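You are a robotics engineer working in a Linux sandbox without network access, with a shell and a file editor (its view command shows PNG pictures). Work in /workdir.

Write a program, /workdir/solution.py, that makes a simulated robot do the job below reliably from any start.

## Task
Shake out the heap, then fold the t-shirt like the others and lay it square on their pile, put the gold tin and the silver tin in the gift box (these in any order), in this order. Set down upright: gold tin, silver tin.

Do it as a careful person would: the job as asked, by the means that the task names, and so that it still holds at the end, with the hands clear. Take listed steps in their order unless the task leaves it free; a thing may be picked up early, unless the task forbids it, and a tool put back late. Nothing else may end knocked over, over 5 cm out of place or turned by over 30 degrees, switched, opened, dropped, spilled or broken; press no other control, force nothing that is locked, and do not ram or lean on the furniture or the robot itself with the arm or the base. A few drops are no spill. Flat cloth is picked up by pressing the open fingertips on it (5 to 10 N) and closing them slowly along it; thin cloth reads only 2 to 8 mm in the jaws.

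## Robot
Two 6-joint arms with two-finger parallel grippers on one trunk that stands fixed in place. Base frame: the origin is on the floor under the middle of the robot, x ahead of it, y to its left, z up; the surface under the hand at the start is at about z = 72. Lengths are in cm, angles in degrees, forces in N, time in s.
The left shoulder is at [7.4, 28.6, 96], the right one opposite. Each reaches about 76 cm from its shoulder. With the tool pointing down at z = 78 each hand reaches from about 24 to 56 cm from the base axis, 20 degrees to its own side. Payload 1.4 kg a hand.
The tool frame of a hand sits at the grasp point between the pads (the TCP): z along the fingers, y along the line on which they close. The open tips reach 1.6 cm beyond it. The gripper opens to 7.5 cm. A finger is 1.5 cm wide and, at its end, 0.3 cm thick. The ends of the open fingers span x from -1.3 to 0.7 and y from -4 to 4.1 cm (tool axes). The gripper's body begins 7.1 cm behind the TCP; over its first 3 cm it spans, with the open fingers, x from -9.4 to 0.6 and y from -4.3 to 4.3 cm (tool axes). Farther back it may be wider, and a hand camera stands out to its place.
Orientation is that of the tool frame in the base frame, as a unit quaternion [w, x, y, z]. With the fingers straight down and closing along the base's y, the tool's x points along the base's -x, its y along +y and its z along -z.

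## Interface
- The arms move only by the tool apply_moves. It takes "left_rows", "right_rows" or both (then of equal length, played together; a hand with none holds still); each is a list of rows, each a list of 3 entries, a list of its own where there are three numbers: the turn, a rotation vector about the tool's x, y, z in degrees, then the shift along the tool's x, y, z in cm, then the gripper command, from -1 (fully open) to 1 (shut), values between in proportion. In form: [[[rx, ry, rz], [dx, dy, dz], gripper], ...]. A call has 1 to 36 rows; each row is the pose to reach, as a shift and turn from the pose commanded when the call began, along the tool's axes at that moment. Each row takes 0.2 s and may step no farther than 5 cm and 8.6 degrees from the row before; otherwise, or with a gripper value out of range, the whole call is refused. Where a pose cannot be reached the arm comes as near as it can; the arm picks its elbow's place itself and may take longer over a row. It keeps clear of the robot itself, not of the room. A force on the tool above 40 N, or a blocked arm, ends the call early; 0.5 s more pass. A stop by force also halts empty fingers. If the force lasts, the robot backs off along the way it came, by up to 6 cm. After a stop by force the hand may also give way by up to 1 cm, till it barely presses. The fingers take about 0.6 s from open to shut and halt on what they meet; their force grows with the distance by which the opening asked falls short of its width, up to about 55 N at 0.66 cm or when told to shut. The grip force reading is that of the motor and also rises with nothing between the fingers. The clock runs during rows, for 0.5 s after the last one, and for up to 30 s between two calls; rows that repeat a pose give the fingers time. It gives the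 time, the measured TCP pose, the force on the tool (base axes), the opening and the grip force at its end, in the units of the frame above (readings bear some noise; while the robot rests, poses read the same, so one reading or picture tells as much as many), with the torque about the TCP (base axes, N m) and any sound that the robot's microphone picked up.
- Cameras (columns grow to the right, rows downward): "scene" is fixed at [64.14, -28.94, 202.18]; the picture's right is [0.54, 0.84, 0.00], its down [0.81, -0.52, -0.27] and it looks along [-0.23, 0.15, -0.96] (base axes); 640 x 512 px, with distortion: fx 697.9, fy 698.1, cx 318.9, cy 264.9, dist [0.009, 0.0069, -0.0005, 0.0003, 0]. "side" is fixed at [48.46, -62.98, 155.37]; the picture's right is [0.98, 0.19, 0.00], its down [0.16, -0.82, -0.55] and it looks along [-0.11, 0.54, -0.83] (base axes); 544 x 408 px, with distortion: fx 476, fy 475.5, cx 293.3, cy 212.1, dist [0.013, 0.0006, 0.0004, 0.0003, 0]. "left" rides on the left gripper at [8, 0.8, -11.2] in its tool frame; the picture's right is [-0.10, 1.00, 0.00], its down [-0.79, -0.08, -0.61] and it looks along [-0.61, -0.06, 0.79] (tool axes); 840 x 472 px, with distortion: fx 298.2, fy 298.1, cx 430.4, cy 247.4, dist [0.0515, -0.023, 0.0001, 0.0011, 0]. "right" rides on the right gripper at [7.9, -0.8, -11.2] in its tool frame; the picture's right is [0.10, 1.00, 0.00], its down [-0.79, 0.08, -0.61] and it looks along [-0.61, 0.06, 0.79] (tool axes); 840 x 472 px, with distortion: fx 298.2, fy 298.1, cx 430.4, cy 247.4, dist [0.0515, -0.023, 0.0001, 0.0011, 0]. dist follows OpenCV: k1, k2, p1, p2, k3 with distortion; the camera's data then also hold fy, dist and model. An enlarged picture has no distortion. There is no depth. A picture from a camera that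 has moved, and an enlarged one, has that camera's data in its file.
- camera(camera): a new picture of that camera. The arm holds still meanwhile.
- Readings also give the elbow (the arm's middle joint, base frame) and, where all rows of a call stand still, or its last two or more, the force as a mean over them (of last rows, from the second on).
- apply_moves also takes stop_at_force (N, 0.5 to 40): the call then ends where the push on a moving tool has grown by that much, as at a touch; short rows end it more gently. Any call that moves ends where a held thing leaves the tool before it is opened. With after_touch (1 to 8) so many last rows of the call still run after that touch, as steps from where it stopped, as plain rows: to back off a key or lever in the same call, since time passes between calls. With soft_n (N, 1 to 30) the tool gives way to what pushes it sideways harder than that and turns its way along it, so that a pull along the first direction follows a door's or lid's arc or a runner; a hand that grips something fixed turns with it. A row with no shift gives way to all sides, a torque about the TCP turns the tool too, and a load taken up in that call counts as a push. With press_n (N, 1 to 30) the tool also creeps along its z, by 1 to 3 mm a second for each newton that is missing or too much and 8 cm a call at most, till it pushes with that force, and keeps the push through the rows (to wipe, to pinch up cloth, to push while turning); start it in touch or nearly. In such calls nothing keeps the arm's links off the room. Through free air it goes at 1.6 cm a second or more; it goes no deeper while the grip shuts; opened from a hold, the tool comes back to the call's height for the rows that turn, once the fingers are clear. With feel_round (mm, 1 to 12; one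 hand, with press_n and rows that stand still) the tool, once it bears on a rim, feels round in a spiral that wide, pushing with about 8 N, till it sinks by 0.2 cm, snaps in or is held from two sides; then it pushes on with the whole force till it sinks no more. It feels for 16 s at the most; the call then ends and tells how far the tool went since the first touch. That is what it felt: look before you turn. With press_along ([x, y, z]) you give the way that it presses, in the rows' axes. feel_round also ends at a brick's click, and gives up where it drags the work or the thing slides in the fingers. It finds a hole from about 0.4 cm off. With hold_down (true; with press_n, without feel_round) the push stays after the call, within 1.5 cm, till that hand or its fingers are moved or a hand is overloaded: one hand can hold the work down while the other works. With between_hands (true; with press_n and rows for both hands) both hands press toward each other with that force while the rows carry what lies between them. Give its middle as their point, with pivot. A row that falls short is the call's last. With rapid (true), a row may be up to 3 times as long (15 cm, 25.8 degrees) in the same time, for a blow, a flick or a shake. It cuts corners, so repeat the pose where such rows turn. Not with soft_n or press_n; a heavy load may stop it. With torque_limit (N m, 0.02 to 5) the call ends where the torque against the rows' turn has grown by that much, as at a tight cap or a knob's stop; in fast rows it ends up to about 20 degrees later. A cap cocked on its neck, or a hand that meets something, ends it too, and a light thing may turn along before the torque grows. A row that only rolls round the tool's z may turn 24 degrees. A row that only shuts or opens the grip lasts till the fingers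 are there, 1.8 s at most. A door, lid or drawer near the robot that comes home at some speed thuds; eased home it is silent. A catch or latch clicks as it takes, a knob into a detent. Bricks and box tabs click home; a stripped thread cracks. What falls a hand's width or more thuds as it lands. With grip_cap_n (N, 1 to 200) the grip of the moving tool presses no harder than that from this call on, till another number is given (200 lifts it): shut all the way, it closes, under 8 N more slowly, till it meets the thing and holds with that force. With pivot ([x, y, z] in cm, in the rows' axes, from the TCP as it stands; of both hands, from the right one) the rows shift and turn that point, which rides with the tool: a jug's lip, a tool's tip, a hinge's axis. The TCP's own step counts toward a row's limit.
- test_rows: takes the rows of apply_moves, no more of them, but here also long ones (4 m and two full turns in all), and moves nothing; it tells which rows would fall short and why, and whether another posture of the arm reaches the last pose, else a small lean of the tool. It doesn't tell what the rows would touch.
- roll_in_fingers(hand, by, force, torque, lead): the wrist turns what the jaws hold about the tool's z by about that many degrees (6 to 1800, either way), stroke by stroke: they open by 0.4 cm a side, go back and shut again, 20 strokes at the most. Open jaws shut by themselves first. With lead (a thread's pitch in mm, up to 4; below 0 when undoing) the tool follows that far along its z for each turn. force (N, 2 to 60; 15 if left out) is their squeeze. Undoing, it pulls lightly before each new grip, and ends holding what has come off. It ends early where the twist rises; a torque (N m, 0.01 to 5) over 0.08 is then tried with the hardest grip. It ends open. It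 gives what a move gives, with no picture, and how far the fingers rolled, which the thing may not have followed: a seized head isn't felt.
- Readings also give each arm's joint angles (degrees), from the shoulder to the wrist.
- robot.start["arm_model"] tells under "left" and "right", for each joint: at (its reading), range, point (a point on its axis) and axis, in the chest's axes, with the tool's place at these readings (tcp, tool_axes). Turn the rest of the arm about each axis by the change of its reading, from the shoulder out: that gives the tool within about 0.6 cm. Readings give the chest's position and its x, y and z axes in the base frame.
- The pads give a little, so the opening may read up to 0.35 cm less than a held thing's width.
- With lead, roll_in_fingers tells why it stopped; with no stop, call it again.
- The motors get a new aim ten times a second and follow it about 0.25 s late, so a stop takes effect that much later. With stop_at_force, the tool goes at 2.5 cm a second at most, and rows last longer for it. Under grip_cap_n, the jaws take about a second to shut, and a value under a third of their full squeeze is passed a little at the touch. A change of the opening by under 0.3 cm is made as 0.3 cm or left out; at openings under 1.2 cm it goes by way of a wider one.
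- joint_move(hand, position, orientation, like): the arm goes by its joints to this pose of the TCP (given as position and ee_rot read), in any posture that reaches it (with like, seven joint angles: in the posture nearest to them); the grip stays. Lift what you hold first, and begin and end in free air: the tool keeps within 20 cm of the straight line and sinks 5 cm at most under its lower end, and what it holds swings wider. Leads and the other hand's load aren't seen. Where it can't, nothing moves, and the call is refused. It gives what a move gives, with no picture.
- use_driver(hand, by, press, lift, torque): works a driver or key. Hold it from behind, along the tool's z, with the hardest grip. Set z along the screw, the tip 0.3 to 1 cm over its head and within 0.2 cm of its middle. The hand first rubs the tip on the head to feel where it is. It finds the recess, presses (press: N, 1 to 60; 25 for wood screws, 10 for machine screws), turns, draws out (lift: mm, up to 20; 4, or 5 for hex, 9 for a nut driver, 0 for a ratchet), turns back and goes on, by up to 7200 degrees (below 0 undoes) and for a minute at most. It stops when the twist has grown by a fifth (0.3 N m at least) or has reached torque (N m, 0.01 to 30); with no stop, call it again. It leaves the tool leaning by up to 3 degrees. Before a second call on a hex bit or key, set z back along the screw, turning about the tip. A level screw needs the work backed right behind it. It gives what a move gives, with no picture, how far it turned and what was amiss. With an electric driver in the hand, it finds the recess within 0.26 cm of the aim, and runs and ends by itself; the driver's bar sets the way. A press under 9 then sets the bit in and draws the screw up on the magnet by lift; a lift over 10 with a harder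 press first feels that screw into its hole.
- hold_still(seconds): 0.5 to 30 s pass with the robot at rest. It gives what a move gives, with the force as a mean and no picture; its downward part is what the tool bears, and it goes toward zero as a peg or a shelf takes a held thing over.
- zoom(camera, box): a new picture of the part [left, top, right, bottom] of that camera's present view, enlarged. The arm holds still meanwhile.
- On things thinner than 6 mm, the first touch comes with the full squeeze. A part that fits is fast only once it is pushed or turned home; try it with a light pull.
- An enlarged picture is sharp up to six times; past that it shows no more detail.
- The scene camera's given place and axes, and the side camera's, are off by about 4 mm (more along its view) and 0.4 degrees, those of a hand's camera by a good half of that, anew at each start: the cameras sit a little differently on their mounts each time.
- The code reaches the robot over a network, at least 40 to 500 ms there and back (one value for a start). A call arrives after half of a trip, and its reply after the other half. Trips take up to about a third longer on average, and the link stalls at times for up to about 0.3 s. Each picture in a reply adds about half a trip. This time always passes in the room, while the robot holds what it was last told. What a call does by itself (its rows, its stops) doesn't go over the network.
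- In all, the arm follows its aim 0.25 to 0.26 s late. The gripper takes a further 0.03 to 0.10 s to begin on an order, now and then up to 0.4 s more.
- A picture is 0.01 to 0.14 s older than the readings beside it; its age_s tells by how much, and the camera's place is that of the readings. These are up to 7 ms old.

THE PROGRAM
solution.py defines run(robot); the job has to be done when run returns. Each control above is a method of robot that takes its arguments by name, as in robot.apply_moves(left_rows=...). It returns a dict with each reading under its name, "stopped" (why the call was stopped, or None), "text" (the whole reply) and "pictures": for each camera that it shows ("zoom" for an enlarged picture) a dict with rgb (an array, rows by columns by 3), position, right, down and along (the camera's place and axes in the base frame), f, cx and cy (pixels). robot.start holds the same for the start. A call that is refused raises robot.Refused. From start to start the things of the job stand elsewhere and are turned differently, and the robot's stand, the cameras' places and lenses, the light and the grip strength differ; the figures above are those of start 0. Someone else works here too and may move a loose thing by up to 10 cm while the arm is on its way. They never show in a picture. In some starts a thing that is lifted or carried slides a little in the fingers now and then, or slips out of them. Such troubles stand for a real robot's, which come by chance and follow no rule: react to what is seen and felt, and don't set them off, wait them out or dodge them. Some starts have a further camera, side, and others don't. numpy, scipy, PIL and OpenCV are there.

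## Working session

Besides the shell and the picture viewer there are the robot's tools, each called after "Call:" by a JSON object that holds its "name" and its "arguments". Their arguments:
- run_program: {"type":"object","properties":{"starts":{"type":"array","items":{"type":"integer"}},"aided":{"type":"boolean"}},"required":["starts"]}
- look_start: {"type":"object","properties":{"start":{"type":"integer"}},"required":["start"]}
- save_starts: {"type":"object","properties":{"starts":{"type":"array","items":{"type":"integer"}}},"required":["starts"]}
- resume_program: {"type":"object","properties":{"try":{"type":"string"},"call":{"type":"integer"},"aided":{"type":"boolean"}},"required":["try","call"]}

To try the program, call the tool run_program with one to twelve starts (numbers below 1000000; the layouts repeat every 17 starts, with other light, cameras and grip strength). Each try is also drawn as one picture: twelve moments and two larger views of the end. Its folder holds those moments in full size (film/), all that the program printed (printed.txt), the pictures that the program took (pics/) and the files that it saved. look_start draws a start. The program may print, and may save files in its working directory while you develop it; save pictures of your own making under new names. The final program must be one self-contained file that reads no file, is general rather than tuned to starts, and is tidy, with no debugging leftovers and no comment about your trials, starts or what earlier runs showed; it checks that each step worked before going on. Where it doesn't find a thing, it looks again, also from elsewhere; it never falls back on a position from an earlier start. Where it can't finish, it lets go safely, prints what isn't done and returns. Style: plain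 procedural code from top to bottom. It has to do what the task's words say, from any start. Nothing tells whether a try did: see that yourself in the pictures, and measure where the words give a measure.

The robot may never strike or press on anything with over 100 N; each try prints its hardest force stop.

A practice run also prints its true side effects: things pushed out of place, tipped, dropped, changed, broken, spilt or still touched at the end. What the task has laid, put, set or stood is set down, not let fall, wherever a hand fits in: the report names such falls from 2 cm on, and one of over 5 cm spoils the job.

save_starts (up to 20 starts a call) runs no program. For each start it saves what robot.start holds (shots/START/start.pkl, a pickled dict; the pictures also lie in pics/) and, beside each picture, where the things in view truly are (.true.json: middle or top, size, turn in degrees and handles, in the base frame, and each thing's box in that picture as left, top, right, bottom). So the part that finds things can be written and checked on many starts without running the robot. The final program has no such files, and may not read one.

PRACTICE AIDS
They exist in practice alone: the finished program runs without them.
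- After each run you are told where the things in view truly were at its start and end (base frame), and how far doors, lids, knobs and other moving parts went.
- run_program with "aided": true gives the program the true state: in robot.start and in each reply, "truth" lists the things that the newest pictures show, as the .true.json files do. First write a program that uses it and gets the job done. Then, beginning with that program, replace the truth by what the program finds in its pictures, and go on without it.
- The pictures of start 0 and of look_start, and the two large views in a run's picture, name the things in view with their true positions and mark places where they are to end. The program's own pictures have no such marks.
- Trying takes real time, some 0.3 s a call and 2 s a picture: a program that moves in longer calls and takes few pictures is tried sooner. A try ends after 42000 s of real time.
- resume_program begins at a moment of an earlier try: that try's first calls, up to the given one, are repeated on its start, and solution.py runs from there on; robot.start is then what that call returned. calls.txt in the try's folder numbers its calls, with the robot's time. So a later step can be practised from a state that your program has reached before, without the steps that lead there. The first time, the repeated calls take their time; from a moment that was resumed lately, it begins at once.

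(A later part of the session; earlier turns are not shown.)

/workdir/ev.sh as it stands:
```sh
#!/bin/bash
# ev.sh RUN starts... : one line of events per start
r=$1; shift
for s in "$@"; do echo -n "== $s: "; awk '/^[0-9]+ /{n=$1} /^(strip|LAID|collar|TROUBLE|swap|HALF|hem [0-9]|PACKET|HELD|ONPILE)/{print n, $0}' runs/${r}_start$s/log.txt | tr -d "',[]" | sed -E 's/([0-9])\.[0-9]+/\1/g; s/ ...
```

Call:
{"name": "run_program", "arguments": {"starts": [54,57,59,60,61,64,65,66,69,72,79,80], "aided": true}}

```text
start 54: the program ran to its end; ended at 710 s after 370 calls; force stops 0; side effects: promo tee is still touched; picture: runs/058_start54/film.png
truly, at the start (base frame, cm): teal promo t-shirt middle [45.2, -33.9, 75.5], its own corners (two of the hem, then the upper outer ends) [[39.1, -36.4, 72.1], [44.2, -31.6, 72.1], [56.0, -34.9, 72.1], [47.5, -37.8, 72.1]], the middle of its top edge [46.7, -36.1, 79.6], 17% lying open; gold tin middle [33.2, 9.6, 75.3], turned -88.0 degrees; gift box top [46.8, 6.4, 72.8], turned -88.0 degrees; silver tin middle [33.4, 2.2, 75.3], turned -88.0 degrees; gift tray middle [40.8, 6.2, 72.5], turned -88.0 degrees; gift box middle [46.8, 6.4, 74.9], turned -88.0 degrees; barcode reader clear key middle [31.6, 33.8, 76.3], slid to -0.0 (shut 0.0, open 0.2); barcode reader middle [34.0, 34.0, 74.2], turned -30.0 degrees; barcode reader power key middle [33.0, 36.2, 76.3], slid to -0.0 (shut 0.0, open 0.2)
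truly, at the end (base frame, cm): teal promo t-shirt middle [50.0, -4.7, 108.9], its own corners (two of the hem, then the upper outer ends) [[46.3, -20.2, 83.2], [56.1, 1.9, 87.2], [51.7, 8.5, 116.6], [49.2, -25.6, 123.7]], the middle of its top edge [53.4, 2.8, 122.6], 14% lying open; gold tin middle [65.5, 29.3, 75.3], turned -91.0 degrees; gift box top [78.9, 25.3, 72.8], turned -91.0 degrees; silver tin middle [65.3, 21.9, 75.3], turned -91.0 degrees
truly, parts that move: barcode reader clear key slides from 0 (shut) to 2 (open) mm: -0 at the start, -0 to -0 on the way, -0 at the end; barcode reader power key slides from 0 (shut) to 2 (open) mm: -0 at the start, -0 to -0 on the way, -0 at the end
TIME

start 57: the program ran to its end; ended at 562 s after 303 calls; force stops 0; side effects: none; picture: runs/058_start57/film.png
truly, at the start (base frame, cm): teal promo t-shirt middle [52.7, -37.9, 75.6], its own corners (two of the hem, then the upper outer ends) [[53.1, -30.6, 72.3], [54.8, -39.1, 74.0], [42.6, -39.5, 72.1], [60.4, -32.5, 72.1]], the middle of its top edge [47.9, -47.2, 72.3], 16% lying open; gold tin middle [36.8, 6.5, 75.3], turned -94.0 degrees; gift box top [50.0, 1.8, 72.8], turned -94.0 degrees; silver tin middle [36.3, -0.9, 75.3], turned -94.0 degrees; gift tray middle [44.1, 2.3, 72.5], turned -94.0 degrees; gift box middle [50.0, 1.8, 74.9], turned -94.0 degrees; barcode reader clear key middle [36.6, 28.8, 76.3], slid to -0.0 (shut 0.0, open 0.2); barcode reader middle [39.0, 29.0, 74.2], turned -30.0 degrees; barcode reader power key middle [38.0, 31.2, 76.3], slid to -0.0 (shut 0.0, open 0.2)
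truly, at the end (base frame, cm): teal promo t-shirt middle [48.9, -69.4, 80.1], its own corners (two of the hem, then the upper outer ends) [[58.9, -63.8, 79.0], [58.0, -66.6, 80.2], [56.9, -67.9, 78.9], [47.3, -72.8, 78.9]], the middle of its top edge [62.0, -69.5, 79.0], 27% lying open; gold tin middle [52.4, -0.6, 75.7], turned -92.0 degrees; silver tin middle [48.3, 2.8, 75.7], turned -84.0 degrees; barcode reader power key middle [38.0, 31.2, 76.3], slid to -0.0 (shut 0.0, open 0.2); barcode reader clear key middle [36.6, 28.8, 76.3], slid to -0.0 (shut 0.0, open 0.2); barcode reader middle [39.0, 29.0, 74.2], turned -30.0 degrees; folded teal t-shirt middle [50.7, -68.9, 77.8], turned -87.0 degrees; folded teal t-shirt middle [51.4, -68.0, 75.7], turned -86.0 degrees; folded teal t-shirt middle [50.8, -68.8, 73.6], turned -89.0 degrees; strawberry wafer pack middle [57.0, 43.5, 73.1], turned -86.0 degrees; t-shirt board middle [50.6, -68.9, 72.3], turned -88.0 degrees
truly, parts that move: barcode reader clear key slides from 0 (shut) to 2 (open) mm: -0 at the start, -0 to -0 on the way, -0 at the end; barcode reader power key slides from 0 (shut) to 2 (open) mm: -0 at the start, -0 to -0 on the way, -0 at the end

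start 59: the program ran to its end; ended at 521 s after 293 calls; force stops 0; side effects: none; picture: runs/058_start59/film.png
truly, at the start (base frame, cm): teal promo t-shirt middle [52.7, -47.9, 75.6], its own corners (two of the hem, then the upper outer ends) [[53.1, -40.6, 72.3], [54.8, -49.1, 74.0], [42.6, -49.5, 72.1], [60.4, -42.5, 72.1]], the middle of its top edge [47.9, -57.2, 72.3], 16% lying open; gold tin middle [37.7, -3.2, 75.3], turned -84.0 degrees; gift box top [51.5, -5.5, 72.8], turned -84.0 degrees; silver tin middle [38.5, -10.6, 75.3], turned -84.0 degrees; barcode reader clear key middle [36.6, 18.8, 76.3], slid to -0.0 (shut 0.0, open 0.2); gift tray middle [45.5, -6.1, 72.5], turned -84.0 degrees; barcode reader power key middle [38.0, 21.2, 76.3], slid to -0.0 (shut 0.0, open 0.2); barcode reader middle [39.0, 19.0, 74.2], turned -30.0 degrees; gift box middle [51.5, -5.5, 74.9], turned -84.0 degrees
truly, at the end (base frame, cm): teal promo t-shirt middle [44.9, -80.2, 79.9], its own corners (two of the hem, then the upper outer ends) [[54.1, -79.3, 79.0], [54.5, -85.4, 79.0], [50.0, -78.3, 79.6], [44.0, -83.9, 78.9]], the middle of its top edge [57.2, -84.2, 79.0], 28% lying open; gold tin middle [54.1, -5.0, 75.7], turned -105.0 degrees; gift box top [51.7, -6.1, 72.8], turned -92.0 degrees; silver tin middle [49.3, -7.6, 75.7], turned -99.0 degrees; barcode reader power key middle [38.0, 21.2, 76.3], slid to -0.0 (shut 0.0, open 0.2); barcode reader clear key middle [36.6, 18.8, 76.3], slid to -0.0 (shut 0.0, open 0.2); barcode reader middle [39.0, 19.0, 74.2], turned -30.0 degrees; strawberry wafer pack middle [57.0, 33.5, 73.1], turned -86.0 degrees; folded teal t-shirt middle [47.3, -80.8, 77.8], turned -103.0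 degrees; folded teal t-shirt middle [47.6, -81.1, 75.7], turned -103.0 degrees
truly, parts that move: barcode reader clear key slides from 0 (shut) to 2 (open) mm: -0 at the start, -0 to -0 on the way, -0 at the end; barcode reader power key slides from 0 (shut) to 2 (open) mm: -0 at the start, -0 to -0 on the way, -0 at the end

start 60: the program ran to its end; ended at 965 s after 510 calls; force stops 0; side effects: none; picture: runs/058_start60/film.png
truly, at the start (base frame, cm): teal promo t-shirt middle [40.2, -33.9, 75.5], its own corners (two of the hem, then the upper outer ends) [[34.1, -36.4, 72.1], [39.2, -31.6, 72.1], [51.0, -34.9, 72.1], [42.5, -37.8, 72.1]], the middle of its top edge [41.7, -36.1, 79.6], 17% lying open; gold tin middle [27.5, 11.6, 75.3], turned -81.0 degrees; gift box top [41.5, 10.0, 72.8], turned -81.0 degrees; silver tin middle [28.7, 4.3, 75.3], turned -81.0 degrees; barcode reader power key middle [28.0, 36.2, 76.3], slid to -0.0 (shut 0.0, open 0.2); barcode reader clear key middle [26.6, 33.8, 76.3], slid to -0.0 (shut 0.0, open 0.2); barcode reader middle [29.0, 34.0, 74.2], turned -30.0 degrees; strawberry wafer pack middle [47.0, 48.5, 73.1], turned -86.0 degrees; gift tray middle [35.5, 9.1, 72.5], turned -81.0 degrees; gift box middle [41.5, 10.0, 74.9], turned -81.0 degrees
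truly, at the end (base frame, cm): teal promo t-shirt middle [41.5, -69.8, 80.2], its own corners (two of the hem, then the upper outer ends) [[48.1, -74.1, 79.0], [49.5, -79.5, 79.4], [44.5, -66.9, 79.7], [43.5, -75.5, 79.0]], the middle of its top edge [51.5, -77.1, 79.1], 26% lying open; gold tin middle [43.3, 7.3, 75.7], turned -67.0 degrees; gift box top [40.8, 9.1, 72.8], turned -80.0 degrees; silver tin middle [38.2, 10.5, 75.7], turned -59.0 degrees; barcode reader power key middle [28.0, 36.2, 76.3], slid to -0.0 (shut 0.0, open 0.2); barcode reader clear key middle [26.6, 33.8, 76.3], slid to -0.0 (shut 0.0, open 0.2); barcode reader middle [29.0, 34.0, 74.2], turned -30.0 degrees; strawberry wafer pack middle [47.0, 48.5, 73.1], turned -86.0 degrees; folded teal t-shirt middle [43.1, -70.3, 77.8], turned -123.0 degrees; folded teal t-shirt middle [43.7, -69.7, 75.7], turned -122.0 degrees; folded teal t-shirt middle [43.0, -70.0, 73.6], turned -124.0 degrees; t-shirt board middle [42.9, -70.2, 72.3], turned -123.0 degrees; gift box middle [40.8, 9.1, 74.9], turned -80.0 degrees; gift tray middle [34.9, 8.0, 72.5], turned -80.0 degrees
truly, parts that move: barcode reader power key slides from 0 (shut) to 2 (open) mm: -0 at the start, -0 to -0 on the way, -0 at the end; barcode reader clear key slides from 0 (shut) to 2 (open) mm: -0 at the start, -0 to -0 on the way, -0 at the end

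start 61: the program ran to its end; ended at 817 s after 430 calls; force stops 0; side effects: promo board was pushed out of place; promo tee is still touched; picture: runs/058_start61/film.png
truly, at the start (base frame, cm): teal promo t-shirt middle [52.7, -37.9, 75.6], its own corners (two of the hem, then the upper outer ends) [[53.1, -30.6, 72.3], [54.8, -39.1, 74.0], [42.6, -39.5, 72.1], [60.4, -32.5, 72.1]], the middle of its top edge [47.9, -47.2, 72.3], 16% lying open; gold tin middle [37.2, 4.4, 75.3], turned -83.0 degrees; gift box top [51.1, 2.5, 72.8], turned -83.0 degrees; silver tin middle [38.1, -2.9, 75.3], turned -83.0 degrees; gift tray middle [45.1, 1.7, 72.5], turned -83.0 degrees; barcode reader clear key middle [36.6, 28.8, 76.3], slid to -0.0 (shut 0.0, open 0.2); gift box middle [51.1, 2.5, 74.9], turned -83.0 degrees; barcode reader power key middle [38.0, 31.2, 76.3], slid to -0.0 (shut 0.0, open 0.2); barcode reader middle [39.0, 29.0, 74.2], turned -30.0 degrees
truly, at the end (base frame, cm): teal promo t-shirt middle [47.3, -25.7, 92.7], its own corners (two of the hem, then the upper outer ends) [[47.0, -35.2, 79.9], [51.5, -32.8, 97.2], [50.2, -31.1, 101.3], [38.3, -32.1, 80.1]], the middle of its top edge [53.8, -36.6, 95.3], 13% lying open; gold tin middle [66.6, 27.8, 75.3], turned -90.0 degrees; gift box top [80.1, 24.1, 72.8], turned -90.0 degrees; silver tin middle [66.6, 20.4, 75.3], turned -90.0 degrees; folded teal t-shirt middle [42.3, -32.3, 77.8], turned -149.0 degrees; folded teal t-shirt middle [42.9, -32.4, 75.7], turned -148.0 degrees; folded teal t-shirt middle [42.1, -32.3, 73.6], turned -150.0 degrees; t-shirt board middle [42.3, -32.3, 72.3], turned -150.0 degrees
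truly, parts that move: barcode reader clear key slides from 0 (shut) to 2 (open) mm: -0 at the start, -0 to -0 on the way, -0 at the end; barcode reader power key slides from 0 (shut) to 2 (open) mm: -0 at the start, -0 to -0 on the way, -0 at the end
TIME

start 64: the program ran to its end; ended at 716 s after 398 calls; force stops 0; side effects: promo tee is still touched; picture: runs/058_start64/film.png
truly, at the start (base frame, cm): teal promo t-shirt middle [51.3, -47.1, 75.6], its own corners (two of the hem, then the upper outer ends) [[50.9, -54.5, 72.3], [49.2, -45.9, 74.0], [61.4, -45.6, 72.1], [43.6, -52.5, 72.1]], the middle of its top edge [56.1, -37.8, 72.3], 17% lying open; gold tin middle [39.1, -4.2, 75.3], turned -101.0 degrees; gift box top [51.6, -10.3, 72.8], turned -101.0 degrees; silver tin middle [37.7, -11.4, 75.3], turned -101.0 degrees; barcode reader clear key middle [36.6, 18.8, 76.3], slid to -0.0 (shut 0.0, open 0.2); barcode reader power key middle [38.0, 21.2, 76.3], slid to -0.0 (shut 0.0, open 0.2); barcode reader middle [39.0, 19.0, 74.2], turned -30.0 degrees; gift tray middle [45.7, -9.2, 72.5], turned -101.0 degrees; gift box middle [51.6, -10.3, 74.9], turned -101.0 degrees
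truly, at the end (base frame, cm): teal promo t-shirt middle [33.5, -18.9, 73.5], its own corners (two of the hem, then the upper outer ends) [[29.0, 2.6, 72.2], [36.8, -4.2, 72.2], [33.1, -38.6, 73.5], [26.4, -14.6, 73.5]], the middle of its top edge [33.1, -31.0, 72.9], 30% lying open; gold tin middle [66.5, 23.9, 75.3], turned -88.0 degrees; silver tin middle [66.7, 16.5, 75.3], turned -88.0 degrees; barcode reader clear key middle [36.9, 19.4, 76.3], slid to -0.0 (shut 0.0, open 0.2); barcode reader middle [39.3, 19.9, 74.2], turned -22.0 degrees; barcode reader power key middle [37.9, 22.0, 76.3], slid to -0.0 (shut 0.0, open 0.2); folded teal t-shirt middle [47.6, -75.7, 75.7], turned -98.0 degrees; folded teal t-shirt middle [47.0, -76.4, 73.6], turned -101.0 degrees; t-shirt board middle [47.1, -75.6, 72.3], turned -99.0 degrees; folded teal t-shirt middle [47.1, -75.5, 77.8], turned -99.0 degrees
truly, parts that move: barcode reader clear key slides from 0 (shut) to 2 (open) mm: -0 at the start, -0 to -0 on the way, -0 at the end; barcode reader power key slides from 0 (shut) to 2 (open) mm: -0 at the start, -0 to -0 on the way, -0 at the end
TIME

start 65: the program ran to its end; ended at 540 s after 293 calls; force stops 0; side effects: none; picture: runs/058_start65/film.png
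truly, at the start (base frame, cm): teal promo t-shirt middle [48.8, -36.1, 75.5], its own corners (two of the hem, then the upper outer ends) [[54.9, -33.7, 72.1], [49.8, -38.4, 72.1], [38.0, -35.1, 72.1], [46.4, -32.2, 72.1]], the middle of its top edge [47.3, -34.0, 79.7], 17% lying open; gold tin middle [34.7, 2.9, 75.3], turned -76.0 degrees; gift box top [48.7, 2.6, 72.8], turned -76.0 degrees; silver tin middle [36.5, -4.3, 75.3], turned -76.0 degrees; barcode reader clear key middle [31.6, 28.8, 76.3], slid to -0.0 (shut 0.0, open 0.2); gift tray middle [42.9, 1.1, 72.5], turned -76.0 degrees; barcode reader power key middle [33.0, 31.2, 76.3], slid to -0.0 (shut 0.0, open 0.2); gift box middle [48.7, 2.6, 74.9], turned -76.0 degrees; barcode reader middle [34.0, 29.0, 74.2], turned -30.0 degrees
truly, at the end (base frame, cm): teal promo t-shirt middle [42.7, -73.0, 79.9], its own corners (two of the hem, then the upper outer ends) [[52.2, -70.7, 79.0], [50.6, -73.3, 79.1], [47.1, -68.9, 79.8], [44.4, -77.5, 79.0]], the middle of its top edge [55.8, -72.9, 79.0], 29% lying open; gold tin middle [50.7, 1.1, 75.7], turned -64.0 degrees; silver tin middle [46.2, 4.5, 75.7], turned -60.0 degrees; barcode reader power key middle [33.0, 31.2, 76.3], slid to -0.0 (shut 0.0, open 0.2); barcode reader clear key middle [31.6, 28.8, 76.3], slid to -0.0 (shut 0.0, open 0.2); barcode reader middle [34.0, 29.0, 74.2], turned -30.0 degrees; folded teal t-shirt middle [44.5, -73.6, 77.8], turned -93.0 degrees; folded teal t-shirt middle [44.9, -73.2, 75.7], turned -92.0 degrees; strawberry wafer pack middle [52.0, 43.5, 73.1], turned -86.0 degrees; folded teal t-shirt middle [44.3, -74.0, 73.6], turned -94.0 degrees; t-shirt board middle [44.4, -73.5, 72.3], turned -94.0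 degrees
truly, parts that move: barcode reader clear key slides from 0 (shut) to 2 (open) mm: -0 at the start, -0 to -0 on the way, -0 at the end; barcode reader power key slides from 0 (shut) to 2 (open) mm: -0 at the start, -0 to -0 on the way, -0 at the end

start 66: the program ran to its end; ended at 524 s after 297 calls; force stops 0; side effects: none; picture: runs/058_start66/film.png
truly, at the start (base frame, cm): teal promo t-shirt middle [52.7, -37.9, 75.6], its own corners (two of the hem, then the upper outer ends) [[53.1, -30.6, 72.3], [54.8, -39.1, 74.0], [42.6, -39.5, 72.1], [60.4, -32.5, 72.1]], the middle of its top edge [47.9, -47.2, 72.3], 16% lying open; gold tin middle [36.6, 6.2, 75.3], turned -90.0 degrees; gift box top [50.1, 2.5, 72.8], turned -90.0 degrees; silver tin middle [36.6, -1.2, 75.3], turned -90.0 degrees; barcode reader power key middle [38.0, 31.2, 76.3], slid to -0.0 (shut 0.0, open 0.2); barcode reader clear key middle [36.6, 28.8, 76.3], slid to -0.0 (shut 0.0, open 0.2); barcode reader middle [39.0, 29.0, 74.2], turned -30.0 degrees; strawberry wafer pack middle [57.0, 43.5, 73.1], turned -86.0 degrees; gift tray middle [44.1, 2.5, 72.5], turned -90.0 degrees; gift box middle [50.1, 2.5, 74.9], turned -90.0 degrees
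truly, at the end (base frame, cm): teal promo t-shirt middle [47.2, -73.3, 80.0], its own corners (two of the hem, then the upper outer ends) [[57.4, -74.1, 79.0], [57.2, -77.1, 79.0], [49.6, -71.7, 79.6], [45.6, -77.7, 78.9]], the middle of its top edge [59.7, -75.3, 79.2], 28% lying open; gold tin middle [52.8, 2.0, 75.7], turned -81.0 degrees; gift box top [50.0, 3.2, 72.8], turned -87.0 degrees; silver tin middle [47.7, 4.5, 75.7], turned -74.0 degrees; barcode reader power key middle [38.0, 31.2, 76.3], slid to -0.0 (shut 0.0, open 0.2); barcode reader clear key middle [36.6, 28.8, 76.3], slid to -0.0 (shut 0.0, open 0.2); barcode reader middle [39.0, 29.0, 74.2], turned -30.0 degrees; folded teal t-shirt middle [49.4, -74.0, 77.8], turned -97.0 degrees; folded teal t-shirt middle [49.9, -74.0, 75.7], turned -96.0 degrees; strawberry wafer pack middle [57.0, 43.5, 73.1], turned -86.0 degrees; folded teal t-shirt middle [49.3, -74.8, 73.6], turned -99.0 degrees; t-shirt board middle [49.2, -73.9, 72.3], turned -98.0 degrees
truly, parts that move: barcode reader power key slides from 0 (shut) to 2 (open) mm: -0 at the start, -0 to -0 on the way, -0 at the end; barcode reader clear key slides from 0 (shut) to 2 (open) mm: -0 at the start, -0 to -0 on the way, -0 at the end

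start 69: the program ran to its end; ended at 856 s after 494 calls; force stops 0; side effects: promo tee is still touched; picture: runs/058_start69/film.png
truly, at the start (base frame, cm): teal promo t-shirt middle [45.2, -38.9, 75.5], its own corners (two of the hem, then the upper outer ends) [[39.1, -41.4, 72.1], [44.2, -36.6, 72.1], [56.0, -39.9, 72.1], [47.5, -42.8, 72.1]], the middle of its top edge [46.7, -41.1, 79.6], 17% lying open; gold tin middle [34.0, 5.5, 75.3], turned -102.0 degrees; gift box top [46.5, -1.0, 72.8], turned -102.0 degrees; silver tin middle [32.5, -1.8, 75.3], turned -102.0 degrees; barcode reader power key middle [33.0, 31.2, 76.3], slid to -0.0 (shut 0.0, open 0.2); barcode reader clear key middle [31.6, 28.8, 76.3], slid to -0.0 (shut 0.0, open 0.2); barcode reader middle [34.0, 29.0, 74.2], turned -30.0 degrees; strawberry wafer pack middle [52.0, 43.5, 73.1], turned -86.0 degrees; gift box middle [46.5, -1.0, 74.9], turned -102.0 degrees; gift tray middle [40.6, 0.3, 72.5], turned -102.0 degrees
truly, at the end (base frame, cm): teal promo t-shirt middle [42.4, -27.1, 73.7], its own corners (two of the hem, then the upper outer ends) [[42.8, -0.3, 72.9], [43.1, -10.9, 72.4], [39.0, -41.0, 72.1], [50.7, -23.1, 72.1]], the middle of its top edge [46.4, -46.5, 77.1], 41% lying open; barcode reader power key middle [33.0, 31.2, 76.3], slid to -0.0 (shut 0.0, open 0.2); barcode reader clear key middle [31.6, 28.8, 76.3], slid to -0.0 (shut 0.0, open 0.2); folded teal t-shirt middle [47.2, -73.4, 75.7], turned -93.0 degrees; folded teal t-shirt middle [46.8, -73.6, 77.8], turned -94.0 degrees; folded teal t-shirt middle [46.6, -74.2, 73.6], turned -96.0 degrees; t-shirt board middle [46.7, -73.6, 72.3], turned -95.0 degrees; barcode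 reader middle [34.0, 29.0, 74.2], turned -30.0 degrees
truly, parts that move: barcode reader power key slides from 0 (shut) to 2 (open) mm: -0 at the start, -0 to -0 on the way, -0 at the end; barcode reader clear key slides from 0 (shut) to 2 (open) mm: -0 at the start, -0 to -0 on the way, -0 at the end
TIME

start 72: the program ran to its end; ended at 778 s after 375 calls; force stops 0; side effects: promo tee is still touched; picture: runs/058_start72/film.png
truly, at the start (base frame, cm): teal promo t-shirt middle [48.8, -46.1, 75.5], its own corners (two of the hem, then the upper outer ends) [[54.9, -43.7, 72.1], [49.8, -48.4, 72.1], [38.0, -45.1, 72.1], [46.4, -42.2, 72.1]], the middle of its top edge [47.3, -44.0, 79.7], 17% lying open; gold tin middle [34.5, -4.6, 75.3], turned -98.0 degrees; gift box top [47.4, -10.1, 72.8], turned -98.0 degrees; silver tin middle [33.5, -11.9, 75.3], turned -98.0 degrees; barcode reader clear key middle [31.6, 18.8, 76.3], slid to -0.0 (shut 0.0, open 0.2); barcode reader power key middle [33.0, 21.2, 76.3], slid to -0.0 (shut 0.0, open 0.2); barcode reader middle [34.0, 19.0, 74.2], turned -30.0 degrees; gift tray middle [41.4, -9.3, 72.5], turned -98.0 degrees; gift box middle [47.4, -10.1, 74.9], turned -98.0 degrees
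truly, at the end (base frame, cm): teal promo t-shirt middle [30.9, -16.9, 73.4], its own corners (two of the hem, then the upper outer ends) [[21.9, -23.8, 71.1], [31.9, -41.6, 74.2], [45.6, -29.3, 72.2], [32.3, 9.9, 72.1]], the middle of its top edge [37.7, -2.1, 72.2], 45% lying open; gold tin middle [62.8, 19.6, 75.3], turned -97.0 degrees; gift box top [75.7, 14.3, 72.8], turned -97.0 degrees; silver tin middle [62.0, 12.7, 75.3], turned -99.0 degrees; barcode reader middle [30.4, 20.8, 74.2], turned -40.0 degrees; barcode reader clear key middle [28.0, 21.0, 76.3], slid to -0.0 (shut 0.0, open 0.2); barcode reader power key middle [29.8, 23.1, 76.3], slid to -0.0 (shut 0.0, open 0.2); strawberry wafer pack middle [52.0, 33.5, 73.1], turned -86.0 degrees; gift tray middle [69.9, 15.1, 72.5], turned -97.0 degrees; folded teal t-shirt middle [47.2, -78.7, 75.7], turned -74.0 degrees; folded teal t-shirt middle [46.7, -79.8, 77.8], turned -75.0 degrees; folded teal t-shirt middle [46.9, -79.4, 73.6], turned -77.0 degrees; t-shirt board middle [46.7, -79.9, 72.3], turned -76.0 degrees; gift box middle [75.7, 14.3, 74.9], turned -97.0 degrees
truly, parts that move: barcode reader clear key slides from 0 (shut) to 2 (open) mm: -0 at the start, -0 to -0 on the way, -0 at the end; barcode reader power key slides from 0 (shut) to 2 (open) mm: -0 at the start, -0 to -0 on the way, -0 at the end
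TIME

start 79: the program ran to its end; ended at 887 s after 488 calls; force stops 0; side effects: promo tee is still touched; picture: runs/058_start79/film.png
truly, at the start (base frame, cm): teal promo t-shirt middle [56.3, -47.1, 75.6], its own corners (two of the hem, then the upper outer ends) [[55.9, -54.5, 72.3], [54.2, -45.9, 74.0], [66.4, -45.6, 72.1], [48.6, -52.5, 72.1]], the middle of its top edge [61.1, -37.8, 72.3], 17% lying open; gold tin middle [42.8, -5.8, 75.3], turned -90.0 degrees; gift box top [56.3, -9.4, 72.8], turned -90.0 degrees; silver tin middle [42.8, -13.2, 75.3], turned -90.0 degrees; barcode reader clear key middle [41.6, 18.8, 76.3], slid to -0.0 (shut 0.0, open 0.2); barcode reader power key middle [43.0, 21.2, 76.3], slid to -0.0 (shut 0.0, open 0.2); barcode reader middle [44.0, 19.0, 74.2], turned -30.0 degrees; gift tray middle [50.3, -9.5, 72.5], turned -90.0 degrees; gift box middle [56.3, -9.4, 74.9], turned -90.0 degrees
truly, at the end (base frame, cm): teal promo t-shirt middle [39.7, -17.6, 73.2], its own corners (two of the hem, then the upper outer ends) [[56.2, -34.1, 72.3], [54.3, 0.8, 72.8], [36.9, 7.2, 72.9], [41.8, -41.3, 73.6]], the middle of its top edge [33.3, -17.5, 72.7], 53% lying open; gold tin middle [63.7, 17.7, 75.3], turned -93.0 degrees; gift box top [77.0, 13.4, 72.8], turned -93.0 degrees; silver tin middle [63.3, 10.5, 75.3], turned -98.0 degrees; barcode reader middle [44.0, 19.0, 74.2], turned -30.0 degrees; barcode reader clear key middle [41.6, 18.8, 76.3], slid to -0.0 (shut 0.0, open 0.2); gift tray middle [71.0, 13.7, 72.5], turned -93.0 degrees; barcode reader power key middle [43.0, 21.2, 76.3], slid to -0.0 (shut 0.0, open 0.2); gift box middle [77.0, 13.4, 74.9], turned -93.0 degrees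; folded teal t-shirt middle [56.7, -73.3, 75.7], turned -80.0 degrees; t-shirt board middle [56.1, -74.0, 72.3], turned -85.0 degrees; strawberry wafer pack middle [62.0, 33.5, 73.1], turned -86.0 degrees; folded teal t-shirt middle [56.3, -74.0, 73.6], turned -83.0 degrees; folded teal t-shirt middle [56.1, -74.5, 77.8], turned -82.0 degrees
truly, parts that move: barcode reader clear key slides from 0 (shut) to 2 (open) mm: -0 at the start, -0 to -0 on the way, -0 at the end; barcode reader power key slides from 0 (shut) to 2 (open) mm: -0 at the start, -0 to -0 on the way, -0 at the end
TIME

start 80: the program ran to its end; ended at 936 s after 512 calls; force stops 0; side effects: none; picture: runs/058_start80/film.png
truly, at the start (base frame, cm): teal promo t-shirt middle [43.8, -41.1, 75.5], its own corners (two of the hem, then the upper outer ends) [[49.9, -38.7, 72.1], [44.8, -43.4, 72.1], [33.0, -40.1, 72.1], [41.4, -37.2, 72.1]], the middle of its top edge [42.3, -39.0, 79.7], 17% lying open; gold tin middle [30.7, 0.1, 75.3], turned -111.0 degrees; gift box top [42.0, -8.2, 72.8], turned -111.0 degrees; silver tin middle [28.0, -6.8, 75.3], turned -111.0 degrees; barcode reader clear key middle [26.6, 23.8, 76.3], slid to -0.0 (shut 0.0, open 0.2); barcode reader power key middle [28.0, 26.2, 76.3], slid to -0.0 (shut 0.0, open 0.2); barcode reader middle [29.0, 24.0, 74.2], turned -30.0 degrees; gift tray middle [36.4, -6.1, 72.5], turned -111.0 degrees; gift box middle [42.0, -8.2, 74.9], turned -111.0 degrees
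truly, at the end (base frame, cm): teal promo t-shirt middle [36.0, -77.1, 80.2], its own corners (two of the hem, then the upper outer ends) [[45.5, -77.0, 79.0], [40.6, -81.2, 80.9], [37.1, -76.6, 79.4], [38.4, -81.3, 78.9]], the middle of its top edge [49.0, -79.8, 79.0], 29% lying open; gold tin middle [45.6, -3.4, 75.7], turned -116.0 degrees; gift box top [43.0, -5.4, 72.8], turned -95.0 degrees; silver tin middle [40.5, -7.4, 75.7], turned -108.0 degrees; barcode reader power key middle [27.5, 26.5, 76.3], slid to -0.0 (shut 0.0, open 0.2); barcode reader clear key middle [26.0, 24.1, 76.3], slid to -0.0 (shut 0.0, open 0.2); barcode reader middle [28.5, 24.3, 74.2], turned -31.0 degrees; strawberry wafer pack middle [47.0, 38.5, 73.1], turned -86.0 degrees; folded teal t-shirt middle [38.1, -77.6, 77.8], turned -104.0 degrees; folded teal t-shirt middle [38.6, -77.9, 75.7], turned -103.0 degrees; folded teal t-shirt middle [38.0, -78.1, 73.6], turned -106.0 degrees; t-shirt board middle [37.9, -77.4, 72.3], turned -105.0 degrees
truly, parts that move: barcode reader clear key slides from 0 (shut) to 2 (open) mm: -0 at the start, -0 to -0 on the way, -0 at the end; barcode reader power key slides from 0 (shut) to 2 (open) mm: -0 at the start, -0 to -0 on the way, -0 at the end
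```

```bash
cd /workdir; W=1100 ./ev.sh 058 54 57 59 60 61 64 65 66 69 72 79 80
```

```text
== 54: 33 st 30 S2:14 H0:0|44 st 45 H0:2 S3:12|55 L 44 S2:14 H0:2|76 L 37 S3:12 H1:7|92 L 32 H0:11 H1:7|92 collar 49 -9 1|111 swap S3:1|118 swap S2:6|130 L 39 S2:8 S3:2|148 L 32 H1:3 H0:6|148 collar 56 -12 7|152 hem 61 34 -14 179 {left: 59 -12 right: 59 -12}|159 HALF 40 -14 178 33 17 17 16|159 !! fold across shirt is crooked|171 st 45 H0:8 S2:0|182 st 46 S2:1 S3:6|194 L 48 S3:6 S2:1|212 L 32 H0:2 H1:3|212 collar 59 -12 0|231 swap S3:2|238 swap S2:6|251 L 43 S2:2 S3:3|269 L 32 H1:2 H0:3|269 collar 58 -10 0|273 hem 60 35 -10 181 {left: 61 -10 right: 60 -10}|280 HALF 39 -9 180 36 24 18 17|280 !! fold across shirt is crooked|292 st 48 S3:2 S2:1|303 st 46 S2:1 H0:5|315 L 51 H0:3 S2:1|324 !! a move was cut short|333 st 50 S2:1 H0:6|344 st 47 H0:5 S2:13|355 L 47 S2:11 H0:5
== 57: 28 st 27 S2:11 S3:2|38 st 45 S3:2 S2:0|49 L 49 S2:1 S3:2|66 L 32 H1:3 H0:4|66 collar 61 -14 5|70 hem 61 37 -14 178 {left: 61 -14 right: 62 -14}|76 HALF 42 -13 184 30 22 23 23|88 HALF 55 -8 18 33 21 24 21|107 PACKET 43 0 -103 print -105 along -9 15 near -11 far 12 fill 84 cr|184 PACKET 43 0 -104 print -105 along -9 15 near -11 far 12 fill 83 cr|199 HELD 0 -0 0 2 0 by 3 -1 0 21 word 11|205 HELD -0 -0 2 0 -0 by 3 -1 -0 18 word 10|212 ONPILE -0 -1 5 out 1 -0 1 -0 -0 crease 0
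== 59: 33 st 30 S2:12 S3:1|44 st 48 S3:2 S2:1|56 L 51 S2:1 S3:2|74 L 32 H1:1 H0:3|74 collar 61 -17 0|78 hem 61 37 -17 180 {left: 61 -17 right: 61 -17}|85 HALF 41 -17 179 34 21 23 22|98 HALF 58 -9 18 35 23 24 22|118 PACKET 45 -2 -103 print -102 along -10 14 near -11 far 9 fill 91 c|172 PACKET 45 -2 -103 print -102 along -10 14 near -11 far 9 fill 90 c|187 HELD 1 -0 0 -1 -0 by 1 -1 0 21 word 11|193 HELD -0 1 3 2 0 by 0 -1 -0 22 word 12|199 HELD -0 -0 -0 0 -0 by 1 -2 -2 22 word 11|206 ONPILE -1 -0 2 out 0 0 0 0 -1 crease 0
== 60: 87 st 30 S2:11 H0:2|97 st 44 H0:3 S2:4|108 L 49 S2:4 H0:3|124 L 50 S2:4 S3:4|141 L 32 H1:2 H0:2|141 collar 59 -13 1|145 hem 60 36 -13 180 {left: 59 -13 right: 59 -13}|151 HALF 39 -12 182 30 22 23 22|163 HALF 57 -8 18 29 22 24 23|182 PACKET 45 1 -107 print -108 along -11 12 near -13 far 7 fill 85 cr|184 !! folded shirt is not square|194 st 48 S3:13 H1:2|204 st 47 H1:1 S3:2|215 L 54 S3:2 H1:1|231 L 50 S3:2 S2:2|249 L 32 H0:3 H1:2|249 collar 57 -10 0|267 swap S3:1|274 swap S2:1|287 L 50 S2:4 S3:2|304 L 32 H1:3 H0:1|304 collar 58 -10 0|308 hem 58 34 -10 178 {left: 58 -10 right: 59 -10}|314 HALF 38 -11 182 32 24 23 23|326 HALF 57 -4 19 33 22 23 22|345 PACKET 45 2 -108 print -108 along -9 14 near -10 far 7 fill 90 cre|389 PACKET 45 2 -108 print -108 along -9 14 near -10 far 7 fill 90 cre|404 HELD -0 1 -8 -1 -1 by 3 -1 0 21 word 13|410 HELD -0 -0 -2 -1 -1 by 3 -2 4 23 word 13|416 HELD -0 -0 1 -1 -0 by 3 -2 5 23 word 12|422 HELD -0 -0 3 -1 -0 by 4 -2 4 23 word 12|429 ONPILE -0 -0 4 out 1 -0 -0 -2 -1 crease 0
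== 61: 29 st 32 H1:13 S3:1|40 st 47 S3:2 S2:2|52 L 50 S2:2 S3:2|70 L 32 H1:2 H0:3|70 collar 58 -11 0|74 hem 58 34 -13 184 {left: 59 -11 right: 56 -11}|80 HALF 37 -10 171 31 22 23 21|92 HALF 56 -6 19 33 23 25 23|111 PACKET 45 1 -106 print -110 along -11 16 near -12 far 6 fill 85 cr|113 !! folded shirt is not square|124 st 46 S3:13 H0:2|135 st 44 H0:2 S2:3|147 L 47 S2:17 H0:1|163 L 32 S2:18 S3:2|163 collar 53 -10 5|181 swap H1:4|188 swap H0:5|198 L 30 H0:9 H1:2|216 L 47 S3:22 H1:2|234 L 52 S3:3 H1:3|252 L 53 S3:2 S2:3|270 L 32 H0:3 H1:3|270 collar 59 -13 0|288 swap S3:2|295 swap S2:1|308 L 43 S2:1 S3:2|326 L 32 H1:2 H0:4|326 collar 59 -11 0|330 hem 59 35 -11 180 {left: 60 -11 right: 59 -11}|336 HALF 40 -9 174 32 22 23 22|348 HALF 56 -6 18 34 22 25 22|367 PACKET 43 -0 -106 print -107 along -11 15 near -11 far 8 fill 89 c|418 PACKET 43 -0 -106 print -107 along -11 15 near -11 far 8 fill 86 c
== 64: 33 st 27 H1:9 S2:1|44 st 48 S2:1 H0:8|55 L 49 H0:8 S2:1|64 !! a move was cut short|73 st 49 S2:1 S3:2|84 st 47 H0:6 S2:8|95 L 48 S2:6 H0:6|111 L 41 S2:8 H1:5|128 L 53 S3:8 H1:6|144 L 40 S3:8 H0:5|162 L 51 S2:5 H0:6|170 !! hem was not found|179 st 46 S3:11 H1:0|190 st 47 H1:2 S3:15|202 L 51 S3:12 H1:2|219 L 46 S3:16 H0:6|234 L 32 H1:10 H0:6|234 collar 55 -12 52|239 L 32 H1:10 H0:6|239 collar 54 -12 47|244 L 32 H1:10 H0:6|244 collar 53 -13 42|249 L 32 H1:10 H0:6|249 collar 54 -12 43|249 !! shirt did not open out|258 st 48 H0:6 S2:15|269 st 46 S3:15 H1:5|281 L 50 H0:11 S2:15|298 L 47 H0:13 S2:13|313 L 32 H0:15 H1:13|313 collar 52 -15 13|332 swap S3:17|339 swap S2:13|349 L 31 H1:19 S3:12|358 !! a move was cut short|367 st 48 H0:12 S2:5|378 st 44 S2:3 H1:9|390 L 47 H0:12 S2:3
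== 65: 28 st 25 H0:15 S3:6|38 st 44 S3:5 H1:0|50 L 52 H1:3 S3:5|71 L 40 S2:6 S3:5|88 L 32 H1:3 H0:2|88 collar 58 -12 0|92 hem 59 34 -12 179 {left: 60 -12 right: 60 -12}|98 HALF 40 -13 177 33 22 23 22|110 HALF 55 -6 22 34 22 24 22|129 PACKET 45 3 -109 print -108 along -10 14 near -10 far 10 fill 88 c|178 PACKET 45 3 -109 print -108 along -10 14 near -10 far 10 fill 88 c|193 HELD -0 0 3 0 0 by 1 -1 0 21 word 12|200 ONPILE -0 0 0 out 1 -0 -0 0 0 crease 0
== 66: 33 st 33 S2:11 S3:0|44 st 46 S3:2 S2:2|56 L 50 S2:1 S3:2|74 L 32 H1:2 H0:3|74 collar 59 -12 0|78 hem 59 35 -14 182 {left: 60 -12 right: 58 -12}|85 HALF 39 -12 174 34 23 23 23|98 HALF 57 -6 18 34 22 24 22|118 PACKET 45 0 -115 print -114 along -10 14 near -11 far 7 fill 92 cr|181 PACKET 45 0 -115 print -114 along -10 14 near -11 far 7 fill 92 cr|196 HELD 0 -0 13 -0 0 by 2 -2 0 22 word 11|202 HELD -0 1 4 1 -0 by 1 -2 -6 22 word 11|209 ONPILE -0 0 -1 out 1 -1 0 0 -0 crease 0
== 69: 33 st 40 S2:16 H0:2|44 st 44 H0:5 S2:3|56 L 45 S2:3 H0:5|73 L 48 S2:8 H0:6|90 L 43 S2:9 S3:3|108 L 32 H1:2 H0:3|108 collar 61 -13 2|112 hem 61 37 -13 176 {left: 61 -13 right: 64 -13}|119 HALF 43 -13 180 30 22 24 23|132 HALF 58 -7 17 33 24 26 24|152 PACKET 46 0 -87 print -84 along -12 15 near -13 far 10 fill 79 cre|154 !! folded shirt is not square|166 st 49 S3:12 H1:1|177 st 49 H1:2 S3:1|189 L 52 S3:2 H1:2|207 L 52 S3:2 S2:4|225 L 32 H0:3 H1:3|225 collar 60 -16 0|244 swap S3:4|251 swap S2:13|263 L 36 S2:11 S3:2|281 L 32 H1:3 H0:4|281 collar 58 -15 0|285 hem 59 34 -15 179 {left: 60 -15 right: 60 -15}|292 HALF 40 -16 182 34 22 23 23|305 HALF 58 -9 16 35 23 24 23|325 PACKET 46 -0 -102 print -104 along -10 15 near -12 far 6 fill 87 c|382 PACKET 46 -0 -102 print -104 along -10 14 near -12 far 6 fill 88 c|397 HELD 0 -1 -5 -1 -0 by 2 -3 0 22 word 11|403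 HELD -0 -0 10 -0 -0 by 1 -2 2 22 word 11|409 HELD 1 1 -9 3 -0 by 2 -1 -2 22 word 13|415 HELD -0 -1 5 -1 -0 by 1 -3 2 23 word 12|422 ONPILE -1 -0 3 out 1 1 0 -1 -0 crease 0|422 !! shirt does not lie neat on pile
== 72: 30 st 25 H0:14 S3:6|40 st 45 S3:4 H1:1|52 L 50 H1:6 S3:6|68 L 42 S2:6 S3:5|92 L 32 H1:5 H0:4|92 collar 57 -17 0|96 hem 57 34 -16 177 {left: 56 -17 right: 58 -17}|102 HALF 40 -15 188 39 21 22 22|114 HALF 56 -8 23 31 22 24 22|133 PACKET 49 -2 -102 print -102 along -9 15 near -13 far 5 fill 82 cr|135 !! folded shirt is not square|145 st 29 H0:5 S2:11|155 st 34 S2:16 S3:4|165 st 45 S3:4 H1:1|177 L 50 H1:3 S3:4|194 L 47 S2:4 S3:4|212 L 32 H1:4 H0:4|212 collar 57 -17 0|216 hem 57 33 -17 176 {left: 57 -17 right: 60 -17}|222 HALF 39 -18 185 34 21 23 24|234 HALF 56 -6 21 32 22 24 21|253 PACKET 48 -2 -94 print -95 along -9 14 near -14 far 4 fill 78 crea|254 !! folded shirt is not square|264 st 25 H0:7 H1:13|274 st 29 H1:16 S3:3|284 st 46 S3:3 S2:1|295 L 49 S2:3 S3:2|319 L 32 H1:7 H0:4|319 collar 59 -15 5|323 hem 59 35 -13 178 {left: 58 -15 right: 59 -15}|329 HALF 41 -11 179 34 21 23 22|341 HALF 54 -13 15 39 17 26 24|342 !! fold across shirt is crooked|352 st 48 S3:2 H1:1|362 st 47 H1:2 S3:4|373 L 51 S3:5 H1:2
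== 79: 30 st 22 H1:7 S3:14|40 st 44 S3:17 H1:7|51 L 46 H1:12 S3:19|68 L 45 H1:12 S2:2|85 L 48 S3:6 S2:3|102 L 32 H1:33 H1:2|102 collar 65 -20 433|106 L 32 H1:32 H1:2|106 collar 64 -20 428|110 L 32 H1:32 H1:2|110 collar 64 -20 421|114 L 32 H1:33 H1:2|114 collar 64 -20 418|114 !! shirt did not open out|122 st 53 H1:4 S3:1|132 st 49 S3:2 H1:1|143 L 52 H1:3 S3:2|160 L 50 S2:4 S3:2|184 L 32 H1:4 H0:3|184 collar 61 -17 0|188 hem 61 37 -17 177 {left: 61 -17 right: 63 -17}|194 HALF 43 -14 182 34 22 23 24|206 HALF 57 -10 18 35 23 23 22|225 PACKET 48 0 -100 print -96 along -9 15 near -13 far 7 fill 84 crea|303 PACKET 48 0 -100 print -96 along -9 15 near -13 far 7 fill 84 crea|318 HELD 1 2 -3 2 0 by 3 -3 0 22 word 13|324 HELD -1 -0 7 0 -0 by 2 -5 1 23 word 9|330 HELD 1 0 -2 -0 -1 by 3 -4 -2 21 word 12|336 HELD -0 -0 4 1 0 by 2 -4 -0 23 word 12|343 ONPILE -1 -1 7 out 2 1 2 -0 -0 crease 10|343 !! shirt does not lie neat on pile|428 st 40 S2:9 H0:5|438 st 46 H0:4 S2:13|449 L 47 S3:17 H0:3|466 L 48 S2:2 H0:3|482 L 50 S2:2 S3:3
== 80: 28 st 28 S2:13 S3:1|38 st 46 S3:2 H1:3|49 L 52 H1:7 S3:2|66 L 52 S2:3 S3:2|84 L 32 H1:3 H0:2|84 collar 57 -10 0|88 hem 57 33 -10 181 {left: 57 -10 right: 56 -10}|94 HALF 36 -9 175 33 23 23 23|106 HALF 57 -5 17 34 22 23 23|125 PACKET 46 5 -105 print -107 along -10 15 near -11 far 8 fill 88 cr|181 PACKET 46 5 -105 print -107 along -10 18 near -11 far 8 fill 80 cr|182 !! folded shirt is not square|246 st 30 H0:8 S2:9|256 st 36 S2:14 S3:6|266 st 44 S3:4 S2:0|277 L 48 S2:2 S3:4|295 L 32 H1:3 H0:3|295 collar 58 -10 0|299 hem 58 34 -10 179 {left: 57 -10 right: 57 -10}|305 HALF 37 -9 173 34 22 23 23|317 HALF 56 -4 17 33 22 23 22|336 PACKET 44 4 -112 print -113 along -10 15 near -11 far 8 fill 89 cr|391 PACKET 44 4 -112 print -113 along -10 15 near -11 far 8 fill 88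 cr|406 HELD -0 0 2 -0 0 by 2 -2 0 22 word 12|413 ONPILE -0 0 1 out 1 1 -0 -0 0 crease 0
```

```bash
cd /workdir && cat zm.py; python3 zm.py '058_start*' 4 420 laid
```

```text
"""zm.py RUNDIRGLOB cols size [filter] -> montage of zooms"""
import sys,glob,cv2,numpy as np,re
fs=sorted(glob.glob(f'runs/{sys.argv[1]}/z_*.png')); cols,S=int(sys.argv[2]),int(sys.argv[3])
if len(sys.argv)>4: fs=[f for f in fs if re.search(sys.argv[4],f)]
ims=[]
for f in fs:
    im=cv2.imread(f); k=S/max(im.shape[:2]); im=cv2.resize(im,None,fx=k,fy=k,interpolation=cv2.INTER_AREA)[:S,:S]
    im=(255*(im/255)**0.75).astype(np.uint8)
    im=im[:S*4//5]; im=cv2.copyMakeBorder(im,0,S*4//5-im.shape[0],0,S-im.shape[1],0); cv2.putText(im,f.split('start')[-1].replace('/z_',':')[:-4],(2,14),0,0.5,(0,0,255),1); ims.append(im)
while len(ims)%cols: ims.append(ims[0]*0)
cv2.imwrite('tmp/m.png',np.vstack([np.hstack(ims[i:i+cols]) for i in range(0,len(ims),cols)])); print(len(fs))
8
```

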